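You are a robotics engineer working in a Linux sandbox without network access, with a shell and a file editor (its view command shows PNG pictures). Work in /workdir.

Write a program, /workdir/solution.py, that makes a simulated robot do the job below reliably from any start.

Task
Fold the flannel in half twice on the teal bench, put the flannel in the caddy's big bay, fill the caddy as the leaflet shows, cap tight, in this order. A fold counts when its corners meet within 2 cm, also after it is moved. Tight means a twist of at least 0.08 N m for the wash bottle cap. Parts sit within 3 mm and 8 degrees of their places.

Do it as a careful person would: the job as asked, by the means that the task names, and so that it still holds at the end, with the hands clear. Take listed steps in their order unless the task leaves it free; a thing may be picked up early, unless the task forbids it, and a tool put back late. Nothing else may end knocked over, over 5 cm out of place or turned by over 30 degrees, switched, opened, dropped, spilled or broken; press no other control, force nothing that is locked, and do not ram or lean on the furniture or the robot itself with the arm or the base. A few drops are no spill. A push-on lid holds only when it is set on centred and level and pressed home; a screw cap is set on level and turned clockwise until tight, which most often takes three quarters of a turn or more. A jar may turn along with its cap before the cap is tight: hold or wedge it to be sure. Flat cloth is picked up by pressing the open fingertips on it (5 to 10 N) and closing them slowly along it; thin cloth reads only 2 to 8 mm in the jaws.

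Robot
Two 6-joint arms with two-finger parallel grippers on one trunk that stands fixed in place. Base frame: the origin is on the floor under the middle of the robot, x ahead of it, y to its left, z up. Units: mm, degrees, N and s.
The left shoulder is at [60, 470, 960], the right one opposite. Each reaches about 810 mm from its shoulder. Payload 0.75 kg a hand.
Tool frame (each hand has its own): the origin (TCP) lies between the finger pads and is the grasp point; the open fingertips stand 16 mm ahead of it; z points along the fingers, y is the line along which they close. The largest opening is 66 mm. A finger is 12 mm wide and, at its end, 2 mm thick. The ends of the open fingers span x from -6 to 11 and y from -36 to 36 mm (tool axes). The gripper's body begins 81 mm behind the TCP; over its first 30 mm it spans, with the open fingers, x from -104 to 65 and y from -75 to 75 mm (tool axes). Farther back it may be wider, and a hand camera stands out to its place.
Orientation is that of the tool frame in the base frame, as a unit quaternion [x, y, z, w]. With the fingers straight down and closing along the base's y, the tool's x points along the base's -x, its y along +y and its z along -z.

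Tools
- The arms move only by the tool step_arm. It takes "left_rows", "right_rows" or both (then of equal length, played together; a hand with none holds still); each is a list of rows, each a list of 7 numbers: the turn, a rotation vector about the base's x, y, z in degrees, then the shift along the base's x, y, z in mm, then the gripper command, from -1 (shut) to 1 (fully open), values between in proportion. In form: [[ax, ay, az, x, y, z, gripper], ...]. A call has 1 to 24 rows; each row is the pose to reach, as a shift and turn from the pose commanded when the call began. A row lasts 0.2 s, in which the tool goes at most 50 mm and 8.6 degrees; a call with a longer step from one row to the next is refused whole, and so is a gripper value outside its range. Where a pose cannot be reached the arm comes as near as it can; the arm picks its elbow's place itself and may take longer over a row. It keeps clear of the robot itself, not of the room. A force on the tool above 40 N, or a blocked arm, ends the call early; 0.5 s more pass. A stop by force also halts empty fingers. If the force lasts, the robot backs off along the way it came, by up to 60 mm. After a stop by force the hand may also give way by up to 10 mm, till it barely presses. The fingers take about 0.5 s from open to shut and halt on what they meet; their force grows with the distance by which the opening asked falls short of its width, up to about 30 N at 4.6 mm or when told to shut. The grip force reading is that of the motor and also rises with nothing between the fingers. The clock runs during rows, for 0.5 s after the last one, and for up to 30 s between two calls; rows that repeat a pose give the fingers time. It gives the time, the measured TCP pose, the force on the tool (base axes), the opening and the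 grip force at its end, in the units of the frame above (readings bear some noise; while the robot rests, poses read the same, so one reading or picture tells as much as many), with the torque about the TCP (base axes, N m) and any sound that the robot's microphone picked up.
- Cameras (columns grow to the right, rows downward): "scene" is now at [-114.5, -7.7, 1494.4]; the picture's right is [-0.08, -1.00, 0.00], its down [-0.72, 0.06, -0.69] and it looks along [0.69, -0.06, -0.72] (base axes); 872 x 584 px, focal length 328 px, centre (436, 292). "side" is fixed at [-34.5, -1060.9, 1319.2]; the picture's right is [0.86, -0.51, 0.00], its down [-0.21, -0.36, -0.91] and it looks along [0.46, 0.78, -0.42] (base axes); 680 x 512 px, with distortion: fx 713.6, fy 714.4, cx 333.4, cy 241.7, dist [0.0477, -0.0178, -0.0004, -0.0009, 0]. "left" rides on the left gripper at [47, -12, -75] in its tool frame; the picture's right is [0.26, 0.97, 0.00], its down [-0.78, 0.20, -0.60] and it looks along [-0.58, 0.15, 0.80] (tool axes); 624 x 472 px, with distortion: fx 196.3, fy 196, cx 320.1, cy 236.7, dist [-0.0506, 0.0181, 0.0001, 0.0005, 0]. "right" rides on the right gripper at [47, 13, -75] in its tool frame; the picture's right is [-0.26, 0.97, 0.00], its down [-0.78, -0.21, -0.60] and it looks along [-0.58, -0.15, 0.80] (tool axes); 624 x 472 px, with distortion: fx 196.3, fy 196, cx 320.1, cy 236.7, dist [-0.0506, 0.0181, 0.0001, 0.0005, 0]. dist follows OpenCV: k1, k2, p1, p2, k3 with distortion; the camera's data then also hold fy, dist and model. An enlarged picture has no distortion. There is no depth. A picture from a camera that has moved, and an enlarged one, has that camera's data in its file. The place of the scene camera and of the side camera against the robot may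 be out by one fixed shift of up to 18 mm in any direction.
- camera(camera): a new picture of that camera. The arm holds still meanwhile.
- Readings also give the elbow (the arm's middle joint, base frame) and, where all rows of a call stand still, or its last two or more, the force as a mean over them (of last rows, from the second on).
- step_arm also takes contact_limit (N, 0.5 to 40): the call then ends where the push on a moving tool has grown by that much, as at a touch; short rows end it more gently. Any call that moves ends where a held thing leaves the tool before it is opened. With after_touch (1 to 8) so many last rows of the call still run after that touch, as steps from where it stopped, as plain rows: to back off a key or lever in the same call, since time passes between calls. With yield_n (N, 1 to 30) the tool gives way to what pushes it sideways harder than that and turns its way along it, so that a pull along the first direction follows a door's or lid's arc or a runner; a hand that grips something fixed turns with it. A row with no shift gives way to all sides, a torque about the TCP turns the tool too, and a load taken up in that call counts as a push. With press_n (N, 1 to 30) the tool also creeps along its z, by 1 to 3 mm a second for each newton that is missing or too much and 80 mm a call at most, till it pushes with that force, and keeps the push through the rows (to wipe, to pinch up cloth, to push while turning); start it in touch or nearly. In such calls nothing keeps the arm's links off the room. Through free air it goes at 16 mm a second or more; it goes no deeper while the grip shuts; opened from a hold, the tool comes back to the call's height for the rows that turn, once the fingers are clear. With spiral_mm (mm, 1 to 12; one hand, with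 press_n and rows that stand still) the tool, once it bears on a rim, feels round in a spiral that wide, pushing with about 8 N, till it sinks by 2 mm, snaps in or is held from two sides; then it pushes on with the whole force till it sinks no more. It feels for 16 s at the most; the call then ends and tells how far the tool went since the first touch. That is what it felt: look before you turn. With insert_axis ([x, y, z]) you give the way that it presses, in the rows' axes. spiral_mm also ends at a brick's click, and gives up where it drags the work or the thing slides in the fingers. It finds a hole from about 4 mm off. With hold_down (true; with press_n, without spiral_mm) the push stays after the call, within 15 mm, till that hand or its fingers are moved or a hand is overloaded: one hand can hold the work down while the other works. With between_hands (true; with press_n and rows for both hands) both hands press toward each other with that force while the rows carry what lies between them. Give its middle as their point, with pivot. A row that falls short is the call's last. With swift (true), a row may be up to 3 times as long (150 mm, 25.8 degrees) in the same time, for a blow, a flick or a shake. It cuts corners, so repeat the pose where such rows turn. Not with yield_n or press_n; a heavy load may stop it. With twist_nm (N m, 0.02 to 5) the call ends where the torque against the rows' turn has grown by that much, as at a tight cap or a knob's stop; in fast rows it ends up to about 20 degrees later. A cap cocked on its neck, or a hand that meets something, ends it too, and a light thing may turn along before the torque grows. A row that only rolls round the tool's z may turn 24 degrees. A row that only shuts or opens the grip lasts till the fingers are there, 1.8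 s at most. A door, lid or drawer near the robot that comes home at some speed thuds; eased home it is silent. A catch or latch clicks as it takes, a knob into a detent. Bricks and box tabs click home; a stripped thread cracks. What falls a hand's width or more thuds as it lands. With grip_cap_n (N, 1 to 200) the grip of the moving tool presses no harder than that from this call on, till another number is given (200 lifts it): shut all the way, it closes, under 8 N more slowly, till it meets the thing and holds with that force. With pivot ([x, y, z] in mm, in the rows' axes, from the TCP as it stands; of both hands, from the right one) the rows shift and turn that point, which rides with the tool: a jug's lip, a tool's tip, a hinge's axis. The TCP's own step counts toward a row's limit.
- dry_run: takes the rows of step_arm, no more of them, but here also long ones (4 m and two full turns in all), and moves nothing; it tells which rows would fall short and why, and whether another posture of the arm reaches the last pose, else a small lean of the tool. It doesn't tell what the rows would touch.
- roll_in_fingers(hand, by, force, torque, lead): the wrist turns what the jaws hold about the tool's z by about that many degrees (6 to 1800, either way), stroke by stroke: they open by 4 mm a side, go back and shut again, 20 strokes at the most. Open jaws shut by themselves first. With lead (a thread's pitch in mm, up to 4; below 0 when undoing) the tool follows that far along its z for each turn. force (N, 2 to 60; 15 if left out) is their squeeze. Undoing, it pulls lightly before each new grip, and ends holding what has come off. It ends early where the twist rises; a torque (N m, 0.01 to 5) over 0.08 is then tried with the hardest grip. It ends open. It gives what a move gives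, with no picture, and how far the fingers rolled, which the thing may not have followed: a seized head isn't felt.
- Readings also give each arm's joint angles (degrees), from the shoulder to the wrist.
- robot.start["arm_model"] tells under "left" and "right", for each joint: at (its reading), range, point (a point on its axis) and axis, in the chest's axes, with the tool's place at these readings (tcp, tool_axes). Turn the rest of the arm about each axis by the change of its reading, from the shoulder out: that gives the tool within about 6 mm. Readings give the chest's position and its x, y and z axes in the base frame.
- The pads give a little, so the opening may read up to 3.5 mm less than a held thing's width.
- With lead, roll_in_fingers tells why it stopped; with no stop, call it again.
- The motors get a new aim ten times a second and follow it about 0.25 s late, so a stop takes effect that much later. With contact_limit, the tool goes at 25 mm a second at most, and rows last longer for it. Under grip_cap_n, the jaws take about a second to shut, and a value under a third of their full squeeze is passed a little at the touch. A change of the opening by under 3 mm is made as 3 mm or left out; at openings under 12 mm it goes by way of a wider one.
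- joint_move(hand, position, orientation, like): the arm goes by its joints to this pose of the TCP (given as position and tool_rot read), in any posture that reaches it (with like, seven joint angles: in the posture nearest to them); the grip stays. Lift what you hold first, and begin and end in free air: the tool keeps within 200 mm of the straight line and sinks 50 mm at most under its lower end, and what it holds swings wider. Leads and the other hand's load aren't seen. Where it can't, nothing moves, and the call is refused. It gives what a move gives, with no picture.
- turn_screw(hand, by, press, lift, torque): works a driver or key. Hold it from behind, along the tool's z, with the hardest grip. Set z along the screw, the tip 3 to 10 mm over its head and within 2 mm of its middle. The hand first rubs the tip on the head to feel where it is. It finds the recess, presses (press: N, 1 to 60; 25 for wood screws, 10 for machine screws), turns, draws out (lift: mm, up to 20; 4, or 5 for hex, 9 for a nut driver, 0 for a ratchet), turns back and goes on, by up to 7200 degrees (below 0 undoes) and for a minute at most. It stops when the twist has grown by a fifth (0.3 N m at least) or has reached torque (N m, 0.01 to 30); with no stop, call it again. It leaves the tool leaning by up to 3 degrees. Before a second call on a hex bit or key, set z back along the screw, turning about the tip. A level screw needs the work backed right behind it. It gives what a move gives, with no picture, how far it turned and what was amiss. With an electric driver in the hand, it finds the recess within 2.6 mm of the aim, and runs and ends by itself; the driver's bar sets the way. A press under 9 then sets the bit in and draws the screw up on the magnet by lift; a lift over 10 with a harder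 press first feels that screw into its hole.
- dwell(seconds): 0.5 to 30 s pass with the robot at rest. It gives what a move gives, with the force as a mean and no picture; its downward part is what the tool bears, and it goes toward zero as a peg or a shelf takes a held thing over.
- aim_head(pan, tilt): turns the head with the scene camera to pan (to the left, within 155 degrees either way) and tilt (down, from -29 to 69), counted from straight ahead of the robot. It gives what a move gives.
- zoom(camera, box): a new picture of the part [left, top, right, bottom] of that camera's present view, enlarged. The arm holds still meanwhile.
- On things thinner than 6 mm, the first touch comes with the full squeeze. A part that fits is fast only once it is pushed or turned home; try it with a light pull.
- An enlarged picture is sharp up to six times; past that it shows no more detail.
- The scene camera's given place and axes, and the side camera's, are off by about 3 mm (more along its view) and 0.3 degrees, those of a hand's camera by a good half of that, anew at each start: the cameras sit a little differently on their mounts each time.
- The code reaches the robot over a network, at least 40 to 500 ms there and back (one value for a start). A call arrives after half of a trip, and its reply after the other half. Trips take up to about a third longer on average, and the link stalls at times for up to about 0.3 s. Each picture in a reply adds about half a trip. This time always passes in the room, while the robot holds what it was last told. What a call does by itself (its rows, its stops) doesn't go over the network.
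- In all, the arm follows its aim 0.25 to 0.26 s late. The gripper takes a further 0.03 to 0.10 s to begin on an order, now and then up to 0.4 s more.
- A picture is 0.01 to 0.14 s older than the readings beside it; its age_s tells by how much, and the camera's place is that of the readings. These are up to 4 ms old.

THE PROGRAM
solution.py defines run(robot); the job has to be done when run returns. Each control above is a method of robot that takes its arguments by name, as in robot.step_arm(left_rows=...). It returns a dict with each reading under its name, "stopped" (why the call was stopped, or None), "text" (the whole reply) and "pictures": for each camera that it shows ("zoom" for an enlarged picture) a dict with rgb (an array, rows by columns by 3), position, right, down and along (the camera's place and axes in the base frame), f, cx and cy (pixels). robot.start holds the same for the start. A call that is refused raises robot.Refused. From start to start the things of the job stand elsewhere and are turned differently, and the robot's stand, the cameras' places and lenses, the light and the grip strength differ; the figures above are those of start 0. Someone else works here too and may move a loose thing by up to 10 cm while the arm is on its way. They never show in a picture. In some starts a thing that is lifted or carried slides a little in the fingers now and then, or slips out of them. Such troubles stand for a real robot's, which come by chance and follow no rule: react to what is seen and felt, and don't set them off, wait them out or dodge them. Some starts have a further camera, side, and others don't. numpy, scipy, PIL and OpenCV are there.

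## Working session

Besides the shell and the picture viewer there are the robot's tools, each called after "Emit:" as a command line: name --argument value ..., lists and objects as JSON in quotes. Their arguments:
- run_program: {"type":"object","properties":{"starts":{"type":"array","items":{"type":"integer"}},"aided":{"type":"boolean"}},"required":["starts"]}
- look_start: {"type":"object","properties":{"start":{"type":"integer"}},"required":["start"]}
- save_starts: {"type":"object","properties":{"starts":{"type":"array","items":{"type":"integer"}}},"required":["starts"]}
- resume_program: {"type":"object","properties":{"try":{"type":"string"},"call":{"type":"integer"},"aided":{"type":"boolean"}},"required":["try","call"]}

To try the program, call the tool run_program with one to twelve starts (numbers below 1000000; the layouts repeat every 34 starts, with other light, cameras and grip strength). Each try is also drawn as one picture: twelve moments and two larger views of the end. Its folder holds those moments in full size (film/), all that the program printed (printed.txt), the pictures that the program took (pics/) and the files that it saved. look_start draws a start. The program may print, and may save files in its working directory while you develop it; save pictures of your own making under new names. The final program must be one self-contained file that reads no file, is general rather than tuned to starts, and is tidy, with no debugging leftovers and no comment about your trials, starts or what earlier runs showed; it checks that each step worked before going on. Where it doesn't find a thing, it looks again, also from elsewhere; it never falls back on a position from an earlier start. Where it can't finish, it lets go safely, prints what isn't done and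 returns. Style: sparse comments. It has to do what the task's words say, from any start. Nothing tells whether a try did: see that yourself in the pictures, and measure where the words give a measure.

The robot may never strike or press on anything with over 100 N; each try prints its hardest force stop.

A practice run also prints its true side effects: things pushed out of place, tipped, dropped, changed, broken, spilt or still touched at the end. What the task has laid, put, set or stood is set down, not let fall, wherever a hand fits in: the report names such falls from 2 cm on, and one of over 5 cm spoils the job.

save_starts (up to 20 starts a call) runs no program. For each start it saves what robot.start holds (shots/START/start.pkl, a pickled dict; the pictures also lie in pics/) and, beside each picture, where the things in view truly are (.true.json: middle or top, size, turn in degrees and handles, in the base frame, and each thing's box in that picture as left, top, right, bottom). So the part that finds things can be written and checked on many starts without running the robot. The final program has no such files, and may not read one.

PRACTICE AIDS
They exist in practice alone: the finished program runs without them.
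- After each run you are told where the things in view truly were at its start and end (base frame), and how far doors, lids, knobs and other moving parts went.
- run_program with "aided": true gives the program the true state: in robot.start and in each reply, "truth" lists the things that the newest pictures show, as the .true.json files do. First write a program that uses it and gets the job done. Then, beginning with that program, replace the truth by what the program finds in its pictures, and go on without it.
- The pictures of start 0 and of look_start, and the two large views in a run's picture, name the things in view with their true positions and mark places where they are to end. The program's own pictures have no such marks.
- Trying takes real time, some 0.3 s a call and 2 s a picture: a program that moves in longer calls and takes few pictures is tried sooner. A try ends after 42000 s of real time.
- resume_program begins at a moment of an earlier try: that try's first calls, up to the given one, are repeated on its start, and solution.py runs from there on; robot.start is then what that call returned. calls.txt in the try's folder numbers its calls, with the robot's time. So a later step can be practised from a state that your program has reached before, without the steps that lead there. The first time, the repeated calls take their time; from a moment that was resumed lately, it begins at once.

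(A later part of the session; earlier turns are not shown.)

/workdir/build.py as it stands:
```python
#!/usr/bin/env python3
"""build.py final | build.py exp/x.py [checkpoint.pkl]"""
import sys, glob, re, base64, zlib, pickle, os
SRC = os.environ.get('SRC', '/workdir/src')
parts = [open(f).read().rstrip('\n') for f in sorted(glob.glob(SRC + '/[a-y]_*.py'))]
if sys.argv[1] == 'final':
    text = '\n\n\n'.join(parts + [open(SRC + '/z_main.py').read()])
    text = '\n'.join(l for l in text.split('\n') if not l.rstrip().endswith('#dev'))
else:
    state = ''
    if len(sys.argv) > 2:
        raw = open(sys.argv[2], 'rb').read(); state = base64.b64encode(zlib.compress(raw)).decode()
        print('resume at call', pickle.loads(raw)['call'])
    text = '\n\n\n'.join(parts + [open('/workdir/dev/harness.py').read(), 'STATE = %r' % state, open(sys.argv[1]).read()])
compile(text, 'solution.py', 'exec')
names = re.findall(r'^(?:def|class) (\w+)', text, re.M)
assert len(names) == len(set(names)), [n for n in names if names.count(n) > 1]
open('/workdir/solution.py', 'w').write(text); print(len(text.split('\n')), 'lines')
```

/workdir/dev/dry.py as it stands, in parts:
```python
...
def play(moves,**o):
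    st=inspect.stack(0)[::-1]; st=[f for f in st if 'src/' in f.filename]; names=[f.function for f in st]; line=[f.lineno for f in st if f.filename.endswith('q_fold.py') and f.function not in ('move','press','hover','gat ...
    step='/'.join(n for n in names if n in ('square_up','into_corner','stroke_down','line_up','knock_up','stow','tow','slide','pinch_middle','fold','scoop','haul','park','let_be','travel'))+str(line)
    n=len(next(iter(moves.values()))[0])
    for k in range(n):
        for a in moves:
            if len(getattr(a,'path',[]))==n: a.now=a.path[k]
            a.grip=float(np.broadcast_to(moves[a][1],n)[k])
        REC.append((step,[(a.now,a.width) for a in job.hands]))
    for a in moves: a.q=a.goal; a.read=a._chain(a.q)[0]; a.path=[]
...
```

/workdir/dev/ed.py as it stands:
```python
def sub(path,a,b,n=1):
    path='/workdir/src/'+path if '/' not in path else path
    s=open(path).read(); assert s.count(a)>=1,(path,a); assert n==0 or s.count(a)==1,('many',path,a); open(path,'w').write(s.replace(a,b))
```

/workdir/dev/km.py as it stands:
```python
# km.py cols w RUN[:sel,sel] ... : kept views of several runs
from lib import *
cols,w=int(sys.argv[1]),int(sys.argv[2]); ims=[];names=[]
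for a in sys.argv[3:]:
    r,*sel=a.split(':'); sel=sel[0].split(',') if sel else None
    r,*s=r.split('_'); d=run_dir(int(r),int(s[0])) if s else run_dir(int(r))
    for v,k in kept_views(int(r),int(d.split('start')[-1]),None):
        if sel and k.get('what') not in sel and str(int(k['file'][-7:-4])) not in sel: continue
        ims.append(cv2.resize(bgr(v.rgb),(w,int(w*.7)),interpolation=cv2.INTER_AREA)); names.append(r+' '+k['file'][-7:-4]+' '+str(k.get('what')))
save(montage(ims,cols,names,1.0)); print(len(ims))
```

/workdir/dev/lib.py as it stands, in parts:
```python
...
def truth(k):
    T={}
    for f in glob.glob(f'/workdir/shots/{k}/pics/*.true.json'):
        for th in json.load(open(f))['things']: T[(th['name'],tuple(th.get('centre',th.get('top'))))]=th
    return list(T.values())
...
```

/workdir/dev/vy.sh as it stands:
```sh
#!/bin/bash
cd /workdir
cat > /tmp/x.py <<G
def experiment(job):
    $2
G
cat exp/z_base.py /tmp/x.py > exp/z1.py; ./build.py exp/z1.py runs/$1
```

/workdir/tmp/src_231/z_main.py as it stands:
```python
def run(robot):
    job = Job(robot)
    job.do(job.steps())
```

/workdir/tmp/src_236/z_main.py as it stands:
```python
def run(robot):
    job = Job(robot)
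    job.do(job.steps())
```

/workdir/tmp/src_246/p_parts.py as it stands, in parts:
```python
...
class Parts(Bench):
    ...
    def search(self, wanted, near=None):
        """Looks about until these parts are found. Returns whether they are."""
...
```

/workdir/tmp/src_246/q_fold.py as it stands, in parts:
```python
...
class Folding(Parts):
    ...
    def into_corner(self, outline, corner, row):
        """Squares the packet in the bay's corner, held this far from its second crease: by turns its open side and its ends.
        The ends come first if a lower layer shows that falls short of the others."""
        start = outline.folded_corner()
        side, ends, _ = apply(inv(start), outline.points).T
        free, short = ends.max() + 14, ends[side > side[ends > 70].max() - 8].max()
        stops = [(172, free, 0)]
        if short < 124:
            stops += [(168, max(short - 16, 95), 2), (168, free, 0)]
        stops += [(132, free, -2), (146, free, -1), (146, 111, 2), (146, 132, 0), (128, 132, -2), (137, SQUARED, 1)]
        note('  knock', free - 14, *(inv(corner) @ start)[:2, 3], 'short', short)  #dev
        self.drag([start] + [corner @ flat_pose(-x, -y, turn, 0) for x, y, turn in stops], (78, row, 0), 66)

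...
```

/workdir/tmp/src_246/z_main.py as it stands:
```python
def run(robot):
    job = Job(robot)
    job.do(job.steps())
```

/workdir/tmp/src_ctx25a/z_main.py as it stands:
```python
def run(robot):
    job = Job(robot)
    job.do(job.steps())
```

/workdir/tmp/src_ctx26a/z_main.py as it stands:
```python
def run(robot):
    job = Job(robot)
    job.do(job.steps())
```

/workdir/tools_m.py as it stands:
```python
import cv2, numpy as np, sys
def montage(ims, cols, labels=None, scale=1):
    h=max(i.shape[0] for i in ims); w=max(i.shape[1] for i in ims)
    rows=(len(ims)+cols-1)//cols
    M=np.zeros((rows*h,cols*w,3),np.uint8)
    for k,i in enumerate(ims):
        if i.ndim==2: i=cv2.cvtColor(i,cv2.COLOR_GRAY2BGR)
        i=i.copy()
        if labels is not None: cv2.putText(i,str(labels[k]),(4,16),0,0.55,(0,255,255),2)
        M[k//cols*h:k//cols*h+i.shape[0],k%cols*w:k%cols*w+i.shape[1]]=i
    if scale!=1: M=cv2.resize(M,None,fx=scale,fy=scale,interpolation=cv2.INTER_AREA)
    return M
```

```bash
cd /workdir; grep -rn "def cloth_note" -A14 exp/*.py dev/*.py build.py | head -30; for f in $(grep -l stroked runs/*/notes.txt); do echo == $f; grep -E 'top corner|stroked|CLOTH packet|PEEK' $f | cut -c1-150 | grep -B3 -A3 stroked | head -8; done | head -150
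```

```text
dev/harness.py:84:def cloth_note(job, view, what, **more):
dev/harness.py-85-    keep_view(view, what=what, **more)
dev/harness.py-86-    f = true_thing(job.robot, 'flannel'); c = true_thing(job.robot, 'record care caddy')
dev/harness.py-87-    if c: job.off = np.r_[job.caddy[:2, 3] - c[0]['centre'][:2], 0]
dev/harness.py-88-    if not f: return
dev/harness.py-89-    P = np.array(f[0]['own_corners']) + getattr(job, 'off', 0) - UP * BENCH
dev/harness.py-90-    D = np.linalg.norm(P[:, None] - P[None], axis=2)
dev/harness.py-91-    note('   TRUE', what, np.round(P).astype(int).tolist(), 'top', f[0]['top_z'] - BENCH, 'AB %.0f DC %.0f max %.0f' % (D[0, 3], D[1, 2], D.max()))
dev/harness.py-92-def _stopped(self, *a):
dev/harness.py-93-    Exception.__init__(self, *a); note('STOPPED', *a)
dev/harness.py-94-Stopped.__init__ = _stopped
--
dev/lib.py:27:def cloth_note(*a,**k): pass
dev/lib.py-28-class Fake:
dev/lib.py-29-    pass
dev/lib.py-30-def run_dir(run,start=None): return sorted(glob.glob(f'/workdir/runs/{run:03d}_*'+('start%d'%start if start is not None else '')))[0]
dev/lib.py-31-def kept_views(run,start=None,calls=None):
dev/lib.py-32-    """[(view, extras)] for keep_view() calls of a run"""
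dev/lib.py-33-    d=run_dir(run,start); pics={}
dev/lib.py-34-    for f in glob.glob(d+'/pics/*.png'):
dev/lib.py-35-        j=json.load(open(f[:-4]+'.json')); pics[f]=j
dev/lib.py-36-    out=[]
dev/lib.py-37-    for f in sorted(glob.glob(d+'/view_*.pkl')):
dev/lib.py-38-        if calls is not None and int(f[-7:-4]) not in calls: continue
dev/lib.py-39-        k=pickle.load(open(f,'rb')); v=View.__new__(View); v.__dict__.update(k.pop('view')[1])
dev/lib.py-40-        if 'jpg' in v.__dict__:
dev/lib.py-41-            import zlib
== runs/206_start1042/notes.txt
[34 522s] PEEK start [[-24, -25, 1], [-36, -26, 3], [-42, -2, 1], [-52, -18, 4]] top 29.00 max 29
[49 556s]   stroked left 19.12 [-23.48 -21.15   5.95]
[79 618s]   stroked left 19.35 [-23.57 -21.96   6.53]
[110 681s]   stroked left 18.68 [-24.02 -24.37   7.13]
[141 744s]   stroked left 18.53 [-23.8  -22.45   7.23]
[149 755s] PEEK end [[-2, -10, 1], [-2, -4, 3], [-2, 0, 1], [-5, 0, 10]] top 30.00 max 14
== runs/210_start1042/notes.txt
[34 504s] PEEK start [[-212, 236, -7], [-220, 232, -5], [-231, 249, -7], [-225, 247, -4]] top 55.00 max 23
[89 622s]   stroked left 18.99 [-24.2  -20.55   5.37]
[97 633s] PEEK end [[-3, -1, 1], [-5, -1, 4], [-4, 1, 1], [-2, -1, 27]] top 33.00 max 26
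== runs/211_start1042/notes.txt
[35 615s] PEEK start [[0, -3, 1], [-1, -3, 5], [0, -1, 1], [1, 1, 21]] top 30.00 max 20
[40 625s]   stroked left 21.74 [-14.62 -22.4    5.82]
[48 637s] PEEK end [[-2, -2, 1], [-4, -2, 3], [-2, 0, 1], [-2, 0, 16]] top 29.00 max 15
== runs/212_start2040/notes.txt
[175 446s]   top corner 196.22 False
[194 494s]   top corner 184.32 False
[210 535s]   top corner 127.04 0
[224 573s]   stroked left 32.75 [-14.56 -23.86   7.9 ]
[231 587s]   top corner 189.94 True
== runs/212_start2041/notes.txt
[202 465s]   top corner 191.14 False
[220 509s]   top corner 185.04 False
[237 546s]   top corner 135.08 0
[252 582s]   stroked left 22.41 [-13.91 -22.58   6.32]
[259 594s]   top corner 187.52 False
[274 630s]   stroked left 21.94 [-14.31 -20.98   5.69]
[281 643s]   top corner 185.34 False
[298 680s]   stroked left 22.32 [-13.43 -21.39   5.5 ]
== runs/212_start2042/notes.txt
[166 372s]   top corner 197.12 False
[183 413s]   top corner 180.06 False
[200 449s]   top corner 135.01 0
[214 482s]   stroked right 25.39 [-15.94 -22.31   6.14]
[221 494s]   top corner 201.89 False
[236 528s]   stroked right 26.63 [-14.52 -22.61   5.51]
[243 540s]   top corner 196.07 False
[258 575s]   stroked right 26.60 [-14.1 -22.3   6. ]
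== runs/212_start2043/notes.txt
[172 358s]   top corner 193.11 False
[191 401s]   top corner 192.05 False
[208 435s]   top corner 127.92 0
[224 469s]   stroked left 48.25 [-14.45 -21.33   7.86]
[231 480s]   top corner 179.03 True
== runs/212_start2045/notes.txt
[180 380s]   top corner 201.30 False
[199 421s]   top corner 179.19 False
[216 453s]   top corner 139.12 0
[231 488s]   stroked right 39.22 [-13.53 -21.02   6.94]
[238 500s]   top corner 185.93 False
[253 532s]   stroked right 39.34 [-14.04 -21.18   8.86]
[260 544s]   top corner 187.04 False
[277 578s]   stroked right 39.09 [-14.53 -21.93   6.85]
== runs/212_start2047/notes.txt
[180 368s]   top corner 261.45 False
[197 408s]   top corner 240.43 False
[213 441s]   top corner 135.91 0
[227 472s]   stroked left 21.18 [-13.93 -21.3    6.01]
[234 484s]   top corner 183.96 False
[249 517s]   stroked left 21.09 [-13.1  -23.     6.02]
[256 528s]   top corner 173.02 False
[270 559s]   stroked left 21.34 [-13.75 -22.15   7.04]
== runs/212_start2048/notes.txt
[172 430s]   top corner 196.63 False
[189 477s]   top corner 181.52 False
[206 519s]   top corner 164.08 0
[221 559s]   stroked right 27.58 [-14.66 -22.3    7.08]
[228 574s]   top corner 192.94 False
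[243 613s]   stroked right 27.48 [-15.54 -22.14   5.56]
[250 627s]   top corner 185.99 False
[265 667s]   stroked right 27.47 [-16.14 -20.5    5.3 ]
== runs/212_start2054/notes.txt
[535 1133s]   top corner 221.94 False
[555 1172s]   top corner 192.94 False
[582 1225s]   top corner 128.07 0
[597 1256s]   stroked right 16.92 [-14.17 -20.25   6.31]
[604 1268s]   top corner 191.56 True
== runs/212_start2057/notes.txt
[174 350s]   top corner 183.07 False
[192 390s]   top corner 180.04 False
[209 423s]   top corner 151.98 0
[223 454s]   stroked right 24.35 [-13.88 -21.66   6.41]
[230 467s]   top corner 192.11 False
[244 498s]   stroked right 24.13 [-13.17 -21.21   6.93]
[251 510s]   top corner 196.09 False
[266 542s]   stroked right 24.75 [-13.16 -22.38   6.8 ]
== runs/212_start2060/notes.txt
[173 395s]   top corner 202.63 False
[191 439s]   top corner 183.54 False
[208 478s]   top corner 120.91 0
[223 516s]   stroked left 47.31 [-15.85 -23.46   8.15]
[230 529s]   top corner 197.02 False
[247 568s]   stroked left 47.00 [-14.75 -21.6    7.81]
[254 581s]   top corner 190.92 False
[271 620s]   stroked left 47.17 [-14.71 -23.19   8.62]
== runs/212_start2065/notes.txt
[173 347s]   top corner 196.68 False
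[192 387s]   top corner 177.72 False
[209 420s]   top corner 133.94 0
[224 452s]   stroked right 25.85 [-14.26 -22.29   7.16]
[231 463s]   top corner 188.00 False
[245 493s]   stroked right 25.34 [-14.72 -21.56   5.87]
[252 505s]   top corner 187.61 False
[266 535s]   stroked right 25.37 [-15.43 -21.82   5.27]
== runs/212_start2067/notes.txt
[175 391s]   top corner 195.22 False
[194 436s]   top corner 181.38 False
[211 473s]   top corner 135.04 0
[225 508s]   stroked right 37.63 [-13.81 -23.1    6.2 ]
[232 521s]   top corner 184.02 True
== runs/241_start1071/notes.txt
[35 522s] PEEK start [[-1, -1, 25], [-3, -1, 2], [-10, -1, 4], [-7, -1, 7]] top 31.00 max 23
[39 535s]   stroked right 23.61 [-13.15 -22.77   6.48]
[47 549s] PEEK one [[0, -10, 16], [-2, -1, 1], [-9, -1, 3], [-7, -1, 6]] top 23.00 max 18
[51 561s]   stroked right 24.35 [-10.41 -23.63   5.5 ]
[59 575s] PEEK end [[0, -10, 17], [-3, -1, 1], [-10, -1, 3], [-11, -1, 6]] top 23.00 max 19
== runs/242_start1067/notes.txt
[35 468s] PEEK start [[0, -1, 2], [0, -2, 6], [-7, -1, 16], [-6, -1, 18]] top 32.00 max 17
[39 478s]   stroked left 21.67 [-15.79 -22.87   5.54]
[47 490s] PEEK one [[-1, -2, 1], [-1, -3, 5], [-12, 0, 7], [-10, -2, 8]] top 28.00 max 13
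[51 501s]   stroked left 22.34 [-11.08 -20.92   5.2 ]
[59 513s] PEEK end [[-1, -2, 1], [-1, -4, 5], [-12, -1, 5], [-10, 0, 7]] top 27.00 max 12
== runs/243_start1057/notes.txt
[35 462s] PEEK start [[0, -3, 1], [-8, -4, 18], [-16, -3, 1], [-15, -1, 2]] top 32.00 max 19
[39 472s]   stroked left 47.30 [-13.25 -21.12   8.01]
[47 484s] PEEK one [[0, -11, 1], [-11, -22, 16], [-13, -3, 2], [-13, -1, 1]] top 30.00 max 26
[51 494s]   stroked left 48.41 [ -8.95 -20.2    7.5 ]
[59 507s] PEEK end [[0, -11, 1], [-11, -23, 15], [-12, -3, 2], [-13, -1, 1]] top 30.00 max 26
== runs/251_start1084/notes.txt
[109 416s]   top corner 232.08 False
[127 452s]   top corner 162.80 0
[137 475s]   top corner 209.93 True
[141 485s]   stroked right 24.90 [-12.39 -21.13   9.78]
[148 497s]   top corner 206.89 True
[152 507s]   stroked right 25.45 [-10.97 -22.67   3.56]
[159 520s]   top corner 201.37 True
== runs/269_start1087/notes.txt
[50 491s]   top corner 197.99 False
[62 516s] PEEK look [[-2, -4, 5], [-9, -4, 1], [-3, -3, 1], [-5, -1, 1]] top 34.00 max 8
[62 516s]   top corner 206.93 True
[66 525s]   stroked left 21.04 [-13.11 -22.79   5.64]
[74 536s] PEEK look [[-1, -18, 4], [-14, -5, 1], [-11, -3, 1], [-12, 0, 1]] top 33.00 max 21
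[74 536s]   top corner 177.00 True
[75 536s] PEEK end [[-1, -18, 4], [-14, -5, 1], [-11, -3, 1], [-12, 0, 1]] top 33.00 max 21
```

```bash
cd /workdir; ls runs/246_start1087 runs/246_start1087/film; cd dev; python3 tc.py 231 236 246
```

```text
runs/246_start1087:
calls.txt
film
film.png
pics
printed.txt
solution.py

runs/246_start1087/film:
00_0s.png
01_35s.png
02_60s.png
03_99s.png
04_153s.png
05_196s.png
06_287s.png
07_363s.png
08_504s.png
09_692s.png
10_770s.png
11_886s.png
```

View /workdir/tmp/a.png

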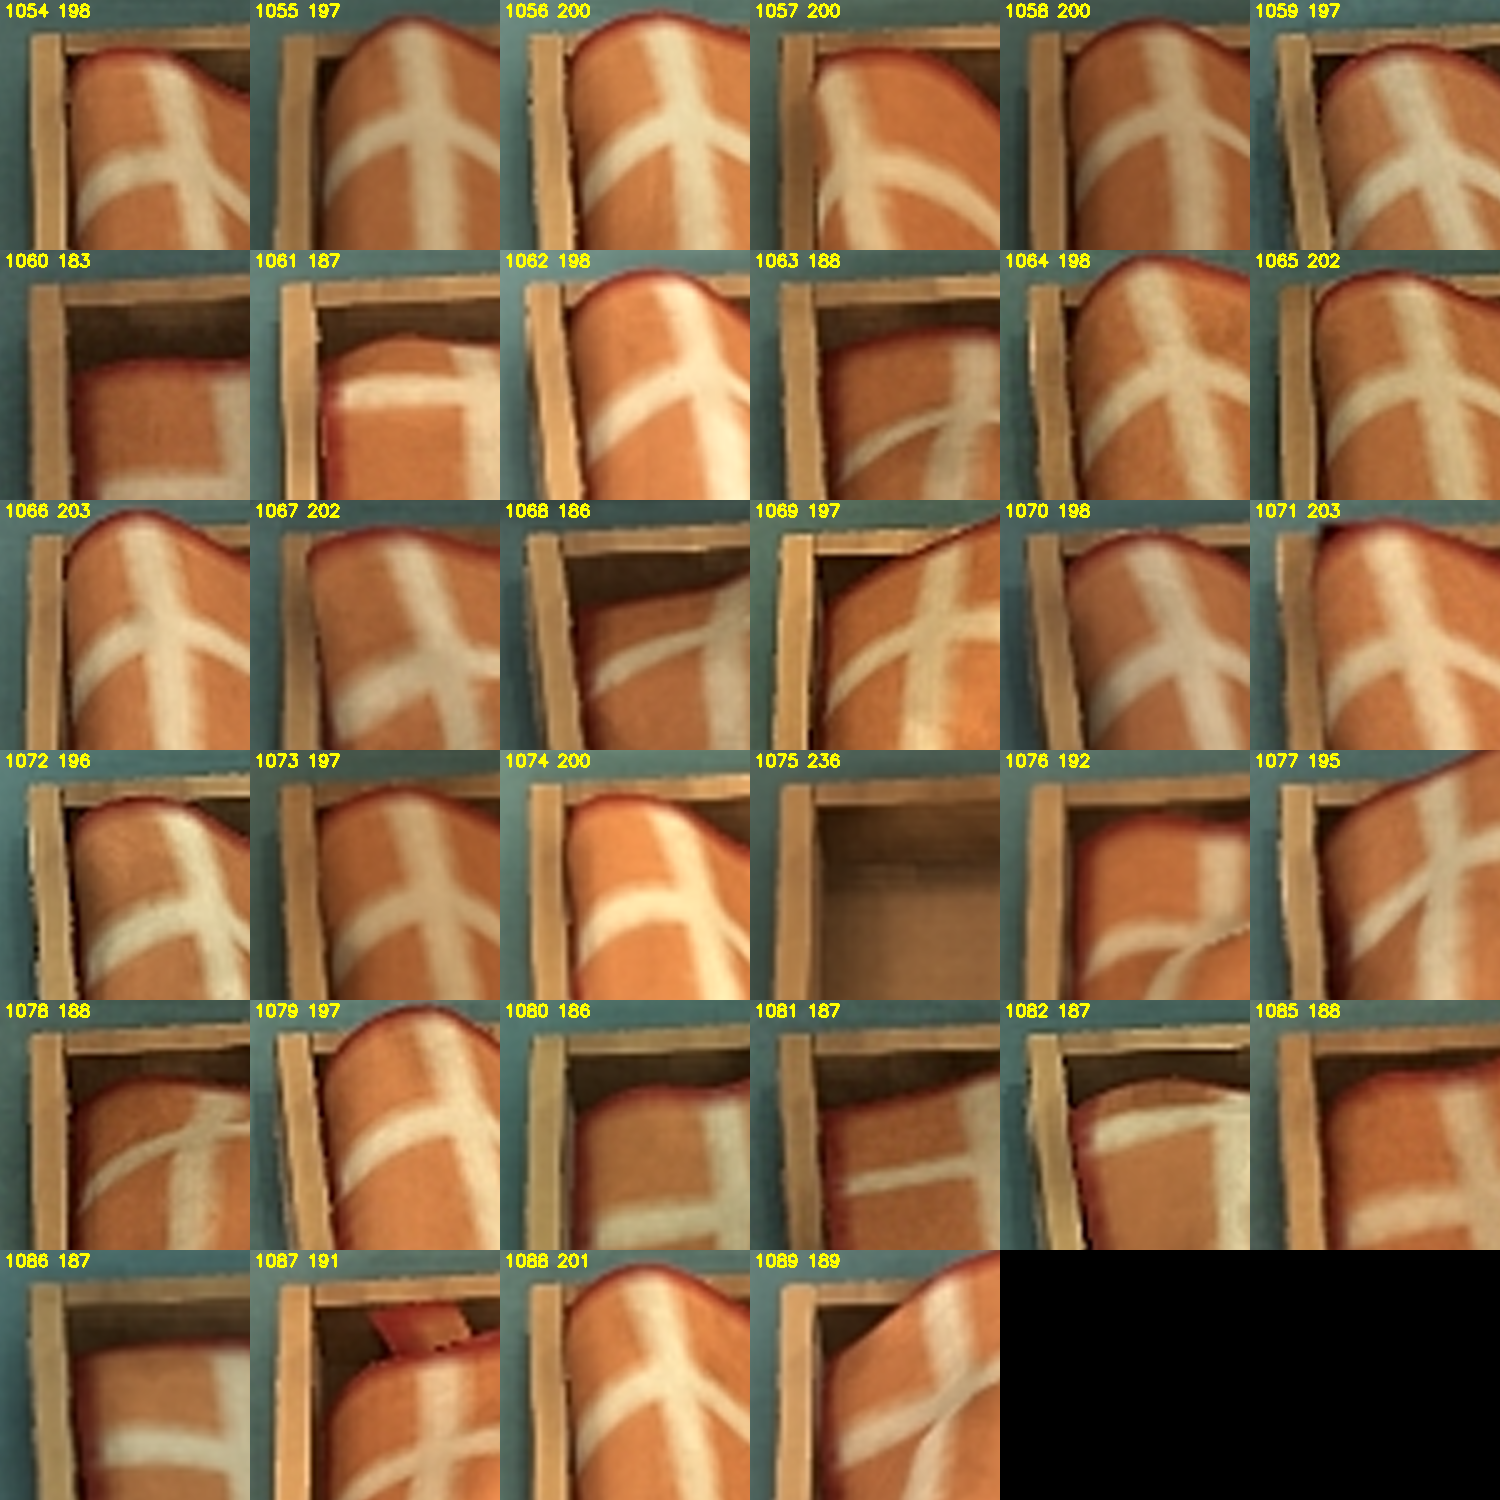

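```bash
cd /workdir; cat > dev/stk.py <<'E'
import glob,re,sys,json
import numpy as np
for f in sorted(glob.glob('/workdir/runs/*/notes.txt')):
    r=int(f.split('/')[-2][:3])
    if r<int(sys.argv[1]): continue
    L=open(f).read().split('\n'); out=[]; seen=False; last=None
    for l in L:
        m=re.search(r'TRUE (\w+) (\[\[.*\]\]) top (\S+) .*max (\d+)',l)
        if m:
            P=np.array(json.loads(m[2]))[[0,3,2,1]]
            if m[1]=='hauled': seen=True; out=[]; continue
            if seen and m[1] in('packet','dragged'):
                Q=P-np.r_[P[:,:2].max(0),8]
                out.append('%s%s%s'%(m[1][0],m[4],(' '+str(Q.tolist()).replace(' ','')) if (not out or int(m[4])>16) and m[1]=='packet' else ''))
        elif 'stroked' in l and seen: out.append('S')
        elif 'top corner' in l and seen and len(out)>1: out.append('(%.0f)'%float(l.split()[-2]))
    if len(out)>1: print(f.split('/')[-2].replace('start',''),' '.join(out))
E
python3 dev/stk.py 180
```

```text
185_1025 p15 [[-5,-7,1],[-12,0,2],[0,-8,3],[0,-9,5]] d8 p8 d8 p8
185_1035 p44 [[0,-43,1],[-12,-20,1],[-8,0,1],[-9,-5,3]] d45 p46 [[0,-45,1],[-13,-20,1],[-9,0,1],[-11,-5,3]] d7 p7
185_1038 p69 [[0,-67,5],[-29,-40,1],[-13,-3,1],[-14,0,2]] d25 p24 [[0,-13,1],[-24,-9,1],[-8,-2,1],[-10,0,1]] d26 p26 [[0,-21,1],[-20,-4,1],[-1,-2,1],[-3,0,1]]
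185_1042 p18 [[0,-10,1],[-11,-3,3],[-15,0,3],[-6,-3,4]] d11 p12 d17 p17 [[0,-12,1],[-9,-1,1],[-12,0,2],[-2,-2,2]] d10 p10
210_1042 p19 [[0,-12,1],[-10,-19,3],[-7,0,1],[-5,-17,6]] d21 S p26 [[-1,-2,1],[-3,-2,4],[-2,0,1],[0,-2,27]]
212_2040 p21 [[-2,-9,1],[0,-21,3],[-3,0,4],[-2,-5,6]] d4 S p5 (190)
212_2041 p23 [[0,-12,1],[-7,-4,2],[-20,0,2],[-19,-1,4]] d20 S p6 (188) d8 S p8 (185) d13 S p11 (188)
212_2042 p18 [[-10,0,1],[-16,0,3],[0,-8,2],[-1,-7,4]] d8 S p28 [[-6,0,1],[-11,0,4],[-6,-6,2],[0,-10,27]] (202) d36 S p40 [[-31,0,1],[-33,0,3],[-31,-6,3],[0,-21,13]] (196) d37 S p39 [[-30,0,1],[-32,-1,3],[-31,-9,4],[0,-22,10]] (199) d35 S p51 [[-34,0,1],[-37,-1,6],[-34,-11,5],[0,-35,-1]] (186) d33 S p52 [[-36,-1,3],[-39,0,5],[-36,0,7],[0,-32,-6]] (190) d55 S p58 [[-41,-1,3],[-42,-3,5],[-41,0,7],[0,-38,-7]] (184) d51 S p65 [[-42,0,6],[-46,0,7],[-42,0,11],[0,-44,-7]] (197)
212_2043 p44 [[0,-24,1],[-31,-5,1],[-37,-1,1],[-36,0,2]] d26 S p27 [[0,-25,1],[-5,-1,1],[-8,0,2],[-9,0,3]] (179)
212_2045 p53 [[-29,-1,1],[-40,0,4],[0,-34,1],[0,-35,3]] d21 S p26 [[-8,-2,2],[-20,0,2],[0,-11,1],[0,-16,3]] (186) d11 S p16 (187) d11 S p20 [[-2,-7,4],[-11,0,1],[-2,-12,1],[0,-16,4]] (182) d11 S p17 [[-1,-8,5],[-10,0,3],[-1,-9,1],[0,-13,1]] (182) d13 S p16 (186)
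212_2047 p19 [[0,-9,1],[-8,-4,4],[-16,0,4],[-16,-1,6]] d11 S p10 (184) d9 S p17 [[0,-12,6],[-7,-1,2],[-13,-1,3],[-12,0,5]] (173) d10 S p10 (186)
212_2048 p15 [[-1,-9,1],[-13,0,1],[0,-4,6],[0,-4,7]] d10 S p14 (193) d7 S p11 (186) d10 S p10 (186) d11 S p10 (191) d14 S p13 (191)
212_2054 p15 [[-9,0,1],[-12,-11,3],[0,-2,4],[-1,-6,5]] d8 S p14 (192)
212_2057 p20 [[0,-13,1],[-16,-1,1],[-1,-4,5],[-1,0,6]] d14 S p14 (192) d12 S p16 (196) d13 S p16 (196)
212_2060 p8 [[0,0,1],[-8,-2,3],[-7,-1,4],[-2,0,5]] d6 S p8 (197) d6 S p5 (191) d4 S p8 (193)
212_2065 p7 [[0,-2,1],[-5,0,2],[-6,0,4],[-4,-1,5]] d4 S p4 (188) d6 S p6 (188) d4 S p6 (188)
212_2067 p15 [[0,-3,1],[-8,0,2],[-15,-1,4],[-13,0,5]] d11 S p13 (184)
251_1084 p49 [[0,-33,29],[-22,0,1],[-25,-2,3],[-27,-3,5]] d27 p28 [[0,-2,33],[-6,-3,6],[-9,-1,8],[-10,0,11]] (210) S p36 [[0,-9,32],[-17,-3,1],[-19,-1,3],[-22,0,6]] (207) S p38 [[0,-14,31],[-17,-7,1],[-20,-2,1],[-22,0,4]] (201)
```

```bash
cd /workdir; cat > dev/hl.py <<'E'
import glob,re,sys,json
import numpy as np
from lib import *
for f in sorted(glob.glob('/workdir/runs/*/notes.txt')):
    r=int(f.split('/')[-2][:3]); s=int(f.split('/')[-2].split('start')[1])
    if r<int(sys.argv[1]): continue
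    L=open(f).read().split('\n'); seen=False
    for k,l in enumerate(L):
        if 'TRUE hauled' in l: seen=True; h=l
        m=re.search(r'\] packet (\[\[.*\]\]) ',l)
        if m and seen:
            t=re.search(r'TRUE (\w+) (\[\[.*\]\]) top (\S+) .*max (\d+)',L[k+1]); seen=False
            if not t: continue
            c={t['name']:t for t in truth(s%34)}['record care caddy']['centre']
            P=np.array(json.loads(t[2]))[[0,3,2,1]]-np.r_[c[0]+66+92,c[1]+97,8]
            print(r,s,np.array(json.loads(m[1])).astype(int).tolist(),str(P.astype(int).tolist()).replace(' ',''),t[4])
E
cd dev; python3 hl.py 170; grep -n "def haul" -A4 ../runs/185_start1025/solution.py ../runs/212_start2040/solution.py | cut -c1-260
```

```text
170 15 [[-87, 78], [-77, -49], [69, -48], [43, 116]] [[-56,3,21],[-69,9,24],[-72,18,25],[-48,-26,4]] 54
172 15 [[-53, 73], [-56, -65], [78, -96], [89, 50]] [[-7,-51,1],[-11,-47,1],[-11,-44,2],[-11,-45,4]] 8
173 15 [[-52, 75], [-61, -63], [75, -96], [91, 49]] [[-7,-51,1],[-10,-49,2],[-10,-46,3],[-10,-47,4]] 6
174 2 [[-77, 54], [-54, -81], [81, -91], [66, 58]] [[-12,-60,1],[-16,-56,3],[-21,-34,1],[-18,-44,4]] 28
175 6 [[-89, 51], [-60, -85], [81, -70], [45, 76]] [[-43,-36,1],[-54,-30,2],[-49,-27,4],[-49,-26,6]] 13
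176 1 [[-52, 79], [-63, -60], [89, -83], [88, 59]] [[-1,-47,1],[-2,-44,3],[-4,-35,2],[-5,-33,3]] 15
176 10 [[-76, 62], [-64, -75], [80, -71], [69, 74]] [[-9,-25,1],[-18,-22,3],[-23,-22,4],[-20,-21,6]] 15
176 11 [[-84, 42], [-61, -90], [92, -61], [46, 75]] [[-33,-23,1],[-36,-34,3],[-39,-38,4],[-36,-42,6]] 20
176 12 [[-53, 65], [-65, -71], [85, -98], [91, 41]] [[2,-61,1],[2,-55,3],[-3,-52,3],[-4,-52,5]] 12
176 13 [[-85, 68], [-74, -69], [83, -69], [54, 71]] [[-42,-31,1],[-45,-42,3],[-43,-24,1],[-44,-23,2]] 19
176 17 [[-54, 73], [-57, -65], [84, -84], [89, 65]] [[-2,-32,1],[-10,-25,2],[3,-30,3],[4,-30,4]] 15
176 19 [[-67, 62], [-69, -79], [73, -97], [75, 53]] [[-13,-57,1],[-16,-48,2],[-19,-49,4],[-18,-50,6]] 10
176 21 [[-56, 63], [-67, -92], [88, -100], [91, 38]] [[-11,-65,1],[-19,-54,1],[-6,-59,1],[-6,-55,2]] 14
176 25 [[-66, 73], [-55, -68], [99, -68], [94, 65]] [[5,-28,7],[-12,-19,1],[-12,-15,2],[-11,-14,3]] 22
176 3 [[-85, 63], [-54, -93], [93, -64], [40, 90]] [[-50,-32,1],[-55,-34,2],[-53,0,1],[-45,-9,2]] 34
176 4 [[-89, 64], [-68, -74], [75, -60], [45, 82]] [[-41,-20,1],[-51,-12,3],[-48,-15,4],[-48,-14,5]] 13
176 8 [[-62, 83], [-64, -60], [83, -83], [84, 57]] [[1,-50,1],[-10,-55,3],[-2,-42,1],[-1,-43,3]] 15
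185 1025 [[-65, 66], [-67, -63], [82, -82], [73, 53]] [[-24,-48,1],[-31,-41,2],[-19,-49,3],[-19,-50,5]] 15
185 1035 [[-68, 52], [-62, -92], [101, -103], [80, 39]] [[3,-95,1],[-9,-72,1],[-5,-52,1],[-6,-57,3]] 44
185 1038 [[-73, 89], [-68, -70], [88, -73], [76, 78]] [[3,-85,5],[-26,-58,1],[-10,-21,1],[-11,-18,2]] 69
185 1042 [[-71, 58], [-56, -84], [84, -80], [62, 69]] [[-22,-31,1],[-33,-24,3],[-37,-21,3],[-28,-24,4]] 18
195 1025 [[-82, 63], [-64, -58], [90, -65], [72, 100]] [[-28,-16,1],[-34,-12,4],[-37,-2,24],[-19,-47,5]] 52
199 1025 [[-72, 56], [-63, -83], [86, -84], [57, 63]] [[-33,-48,1],[-32,-58,3],[-32,-41,4],[-33,-47,6]] 17
207 1042 [[-74, 61], [-54, -73], [86, -83], [68, 70]] [[-9,-42,1],[-21,-44,3],[-18,-23,1],[-15,-29,4]] 21
210 1042 [[-55, 62], [-58, -70], [76, -96], [78, 59]] [[-1,-46,1],[-11,-53,3],[-8,-34,1],[-6,-51,6]] 19
212 2040 [[-85, 63], [-57, -88], [78, -78], [57, 70]] [[-32,-37,1],[-30,-49,3],[-33,-28,4],[-32,-33,6]] 21
212 2041 [[-76, 49], [-52, -90], [93, -91], [81, 54]] [[-2,-53,1],[-9,-45,2],[-22,-41,2],[-21,-42,4]] 23
212 2042 [[-63, 76], [-57, -61], [81, -79], [81, 54]] [[-17,-25,1],[-23,-25,3],[-7,-33,2],[-8,-32,4]] 18
212 2043 [[-84, 55], [-56, -87], [92, -64], [39, 81]] [[-9,-33,1],[-40,-14,1],[-46,-10,1],[-45,-9,2]] 44
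212 2045 [[-83, 46], [-35, -70], [107, -73], [57, 82]] [[-34,-15,1],[-45,-14,4],[-5,-48,1],[-5,-49,3]] 53
212 2047 [[-89, 70], [-68, -65], [74, -61], [53, 83]] [[-35,-19,1],[-43,-14,4],[-51,-10,4],[-51,-11,6]] 19
212 2048 [[-58, 81], [-60, -58], [87, -73], [88, 76]] [[-9,-34,1],[-21,-25,1],[-8,-29,6],[-8,-29,7]] 15
212 2054 [[-65, 54], [-51, -84], [83, -97], [84, 44]] [[-18,-51,1],[-21,-62,3],[-9,-53,4],[-10,-57,5]] 15
212 2057 [[-68, 71], [-64, -58], [85, -78], [78, 74]] [[-13,-29,1],[-29,-17,1],[-14,-20,5],[-14,-16,6]] 20
212 2060 [[-83, 41], [-42, -96], [91, -65], [44, 77]] [[-47,-20,1],[-55,-22,3],[-54,-21,4],[-49,-20,5]] 8
212 2065 [[-64, 78], [-75, -64], [69, -83], [75, 59]] [[-10,-34,1],[-15,-32,2],[-16,-32,4],[-14,-33,5]] 7
212 2067 [[-84, 63], [-71, -77], [76, -69], [61, 74]] [[-23,-24,1],[-31,-21,2],[-38,-22,4],[-36,-21,5]] 15
214 2054 [[-78, 79], [-69, -45], [80, -71], [75, 103]] [[-27,-13,1],[-31,-4,3],[-36,6,25],[-15,-40,3]] 55
217 2054 [[-53, 69], [-64, -71], [75, -90], [88, 48]] [[-2,-49,1],[-2,-70,6],[-7,-52,6],[-6,-63,6]] 22
218 2054 [[-75, 74], [-66, -50], [82, -69], [75, 99]] [[-23,-15,1],[-29,-6,3],[-33,3,24],[-20,-41,7]] 49
219 1025 [[-84, 75], [-70, -52], [80, -57], [53, 99]] [[-38,-7,10],[-46,-9,9],[-53,-3,21],[-56,-45,6]] 45
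220 2054 [[-84, 77], [-71, -50], [77, -62], [57, 112]] [[-44,-2,1],[-53,5,20],[-57,17,29],[-15,-41,1]] 77
221 2054 [[-59, 88], [-68, -50], [73, -78], [83, 72]] [[-11,-32,1],[-13,-24,1],[-12,-25,5],[-13,-24,6]] 10
223 2054 [[-45, 94], [-64, -60], [80, -74], [75, 92]] [[-15,-30,1],[-19,-22,1],[-14,-6,2],[-8,-26,4]] 24
225 1025 [[-67, 77], [-62, -77], [86, -76], [78, 69]] [[-13,-51,1],[-16,-49,2],[-13,-34,4],[-13,-40,5]] 17
226 2054 [[-69, 95], [-66, -59], [76, -73], [72, 89]] [[-19,-29,1],[-24,-21,2],[-18,-9,2],[-16,-20,5]] 20
227 2054 [[-67, 88], [-71, -67], [79, -83], [82, 64]] [[-15,-54,1],[-18,-41,1],[-11,-31,2],[-12,-32,4]] 23
228 2045 [[-68, 60], [-40, -64], [97, -76], [77, 72]] [[-24,-26,1],[-32,-23,3],[-20,-27,3],[-20,-25,5]] 13
229 1042 [[-65, 70], [-56, -65], [78, -92], [87, 56]] [[1,-49,1],[-9,-53,3],[-5,-32,1],[-4,-35,3]] 21
251 1084 [[-76, 69], [-53, -64], [82, -77], [119, 44]] [[0,-46,29],[-22,-13,1],[-25,-15,3],[-27,-16,5]] 49
../runs/185_start1025/solution.py:2085:    def haul(self, arm):
../runs/185_start1025/solution.py-2086-        """Draws the packet over the wall by its raised crease, and lays that down in the bay."""
../runs/185_start1025/solution.py-2087-        for stops in (((-45, 150, 88, 15), (-15, 125, 90, 5), (8, 95, 90, -5), (8, 50, 75, 0)), ((3, 0, 60, 0), (-4, -46, 25, 0), (-4, -60, 12, 0))):
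../runs/185_start1025/solution.py-2088-            points = [above(apply(self.bay, (x, y, 0)), height) for x, y, height, _ in stops]
../runs/185_start1025/solution.py-2089-            arm.go(*(level_pose(arm, p, stop[3], 15, arm.bearing(p)) for p, stop in zip(points, stops)), speed=60)
--
../runs/212_start2040/solution.py:2099:    def haul(self, arm):
../runs/212_start2040/solution.py-2100-        """Draws the packet over the wall by its raised crease, and lays that down in the bay."""
../runs/212_start2040/solution.py-2101-        for stops in (((-45, 150, 88, 15), (-15, 125, 90, 5), (8, 95, 90, -5), (8, 50, 75, 0)), ((3, 0, 60, 0), (-4, -46, 25, 0), (-4, -60, 12, 0))):
../runs/212_start2040/solution.py-2102-            points = [above(apply(self.bay, (x, y, 0)), height) for x, y, height, _ in stops]
../runs/212_start2040/solution.py-2103-            arm.go(*(level_pose(arm, p, stop[3], 15, arm.bearing(p)) for p, stop in zip(points, stops)), speed=60)
```

```bash
cd /workdir; for d in runs/24[1-5]_start1071; do echo $d; grep -E 'PEEK|knock' $d/notes.txt | cut -c1-160; done
```

```text
runs/241_start1071
[35 522s] PEEK start [[-1, -1, 25], [-3, -1, 2], [-10, -1, 4], [-7, -1, 7]] top 31.00 max 23
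[47 549s] PEEK one [[0, -10, 16], [-2, -1, 1], [-9, -1, 3], [-7, -1, 6]] top 23.00 max 18
[59 575s] PEEK end [[0, -10, 17], [-3, -1, 1], [-10, -1, 3], [-11, -1, 6]] top 23.00 max 19
runs/244_start1071
[35 498s] PEEK start [[0, -40, 19], [-9, -30, 1], [-24, -25, 4], [-22, -26, 7]] top 19.00 max 32
[35 498s]   knock 147.08 -162.87 -168.11 short 135.07
[39 508s] PEEK on [[0, -40, 19], [-9, -29, 1], [-24, -24, 4], [-22, -26, 7]] top 19.00 max 33
[41 510s] PEEK s0 [[-1, -31, 15], [-16, -20, 1], [-31, -15, 3], [-29, -16, 6]] top 19.00 max 36
[43 513s] PEEK s1 [[-1, -24, 15], [-3, -17, 1], [-8, -13, 7], [-4, -15, 12]] top 28.00 max 16
[45 515s] PEEK s2 [[-1, -27, 16], [-3, -20, 2], [-11, -16, 7], [-6, -18, 10]] top 24.00 max 17
[47 518s] PEEK s3 [[-1, 0, 24], [-3, -1, 2], [-10, -1, 3], [-6, -1, 9]] top 36.00 max 23
[49 520s] PEEK s4 [[1, -1, 23], [-5, -1, 2], [-12, -1, 3], [-8, -1, 9]] top 28.00 max 24
[51 522s] PEEK s5 [[-1, 0, 23], [-3, -1, 1], [-9, -1, 3], [-5, -1, 8]] top 30.00 max 22
[53 524s] PEEK s6 [[-1, 0, 23], [-3, -1, 1], [-9, -1, 2], [-5, -1, 8]] top 34.00 max 22
[58 533s] PEEK end [[-1, 0, 23], [-3, -1, 1], [-9, -1, 2], [-5, -1, 8]] top 32.00 max 22
```

```bash
cd /workdir; cat >> exp/z_base.py <<'E'
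def patch(name, *pairs, cls=None):
    import inspect, textwrap
    cls = cls or Folding
    src = textwrap.dedent(SOURCES[name])
    for a, b in zip(pairs[::2], pairs[1::2]):
        assert a in src, a
        src = src.replace(a, b)
    d = {}; exec(src, globals(), d); setattr(cls, name, d[name])
E
cat build.py
```

```text
#!/usr/bin/env python3
"""build.py final | build.py exp/x.py [checkpoint.pkl]"""
import sys, glob, re, base64, zlib, pickle, os
SRC = os.environ.get('SRC', '/workdir/src')
parts = [open(f).read().rstrip('\n') for f in sorted(glob.glob(SRC + '/[a-y]_*.py'))]
if sys.argv[1] == 'final':
    text = '\n\n\n'.join(parts + [open(SRC + '/z_main.py').read()])
    text = '\n'.join(l for l in text.split('\n') if not l.rstrip().endswith('#dev'))
else:
    state = ''
    if len(sys.argv) > 2:
        raw = open(sys.argv[2], 'rb').read(); state = base64.b64encode(zlib.compress(raw)).decode()
        print('resume at call', pickle.loads(raw)['call'])
    text = '\n\n\n'.join(parts + [open('/workdir/dev/harness.py').read(), 'STATE = %r' % state, open(sys.argv[1]).read()])
compile(text, 'solution.py', 'exec')
names = re.findall(r'^(?:def|class) (\w+)', text, re.M)
assert len(names) == len(set(names)), [n for n in names if names.count(n) > 1]
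open('/workdir/solution.py', 'w').write(text); print(len(text.split('\n')), 'lines')
```

```bash
cd /workdir; python3 - <<'E'
s=open('exp/z_base.py').read()
s=s[:s.index('def patch(')]
open('exp/z_base.py','w').write(s)
E
cd dev; cat > /tmp/e.py <<'E'
from ed import sub
sub('q_fold.py','stops = [(172, free, 0)]','stops = [(200, free, 2)]')
E
python3 - < /tmp/e.py; cd ..; dev/vy.sh 240_start1071/ck_cal.pkl 'revive(job); logged_drag(job); o=job.packet(); job.into_corner(o, job.bay @ pose((92, 97, 0)), 42); job.packet(); peek(job,"end")'
```

```text
resume at call 31
2439 lines
```

Emit:
resume_program --try "236_start1071" --call 197 --aided true

```text
start 1071: the program ran to its end; ended at 538 s after 27 calls; force stops 0; side effects: none; picture: runs/270_start1071/film.png
truly, at the start (base frame, mm): flannel middle [463.0, 261.0, 741.0], its own corners [[316.0, 427.0, 741.0], [298.0, 126.0, 741.0], [600.0, 101.0, 741.0], [619.0, 403.0, 743.0]], 100% lying open; teal bench top [570.0, 30.0, 740.0], turned -90.0 degrees; caddy's big bay top [501.0, -120.0, 748.0], turned -90.0 degrees; velvet record brush middle [268.0, -326.0, 758.0], turned -71.0 degrees; record wash bottle middle [352.0, -278.0, 780.0], turned 9.0 degrees; record weight middle [452.0, -300.0, 758.0], turned 75.0 degrees; spindle adapter middle [560.0, -448.0, 749.0], turned 130.0 degrees; spindle adapter middle [363.0, -364.0, 749.0], turned 143.0 degrees; stylus brush middle [491.0, -452.0, 760.0], turned 109.0 degrees; wash bottle cap middle [665.0, -250.0, 749.0], turned -16.0 degrees; record care caddy middle [435.0, -120.0, 761.0], turned -90.0 degrees; brush stand middle [545.0, -285.0, 749.0], turned -180.0 degrees
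truly, at the end (base frame, mm): flannel middle [525.0, -77.0, 757.0], its own corners [[593.0, -26.0, 749.0], [586.0, -24.0, 755.0], [583.0, -25.0, 750.0], [593.0, -24.0, 749.0]], 23% lying open; teal bench top [570.0, 30.0, 740.0], turned -90.0 degrees; caddy's big bay top [502.0, -120.0, 748.0], turned -90.0 degrees; velvet record brush middle [268.0, -326.0, 758.0], turned -71.0 degrees; record wash bottle middle [352.0, -278.0, 780.0], turned 9.0 degrees; record weight middle [452.0, -300.0, 758.0], turned 75.0 degrees; spindle adapter middle [560.0, -448.0, 749.0], turned 130.0 degrees; spindle adapter middle [363.0, -364.0, 749.0], turned 143.0 degrees; stylus brush middle [491.0, -452.0, 760.0], turned 109.0 degrees; wash bottle cap middle [665.0, -250.0, 749.0], turned -16.0 degrees; brush stand middle [545.0, -285.0, 749.0], turned -180.0 degrees; record care caddy middle [435.0, -120.0, 761.0], turned -90.0 degrees
```

```bash
cd /workdir; grep -E 'PEEK|knock' runs/270_*/notes.txt | cut -c1-160; cd dev; python3 km.py 4 480 270:on,s0,s1,s2,s3,s5,s6,end
```

```text
[34 498s]   knock 147.08 -162.87 -168.11 short 135.07
[39 508s] PEEK on [[0, -39, 19], [-9, -29, 1], [-24, -24, 4], [-22, -26, 7]] top 19.00 max 32
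[41 511s] PEEK s0 [[-25, -29, 1], [-46, -18, 1], [-61, -13, 3], [-59, -15, 7]] top 28.00 max 39
[43 515s] PEEK s1 [[-1, -21, 1], [-2, -13, 1], [-12, -9, 7], [-8, -11, 10]] top 27.00 max 17
[45 517s] PEEK s2 [[-1, -23, 1], [-2, -16, 1], [-13, -12, 4], [-9, -15, 7]] top 27.00 max 17
[47 520s] PEEK s3 [[-1, -3, 1], [-2, -1, 1], [-12, -1, 3], [-9, -1, 7]] top 32.00 max 11
[49 522s] PEEK s4 [[-1, -2, 1], [-2, -1, 1], [-13, -1, 3], [-10, -1, 7]] top 25.00 max 12
[51 525s] PEEK s5 [[-1, -3, 1], [-1, -1, 1], [-11, -1, 3], [-8, -1, 7]] top 29.00 max 10
[53 527s] PEEK s6 [[-1, -3, 1], [-1, -1, 1], [-11, -2, 2], [-8, -1, 7]] top 35.00 max 10
[58 536s] PEEK end [[-1, -3, 1], [-1, -1, 1], [-11, -2, 2], [-8, -1, 7]] top 32.00 max 10
8
```

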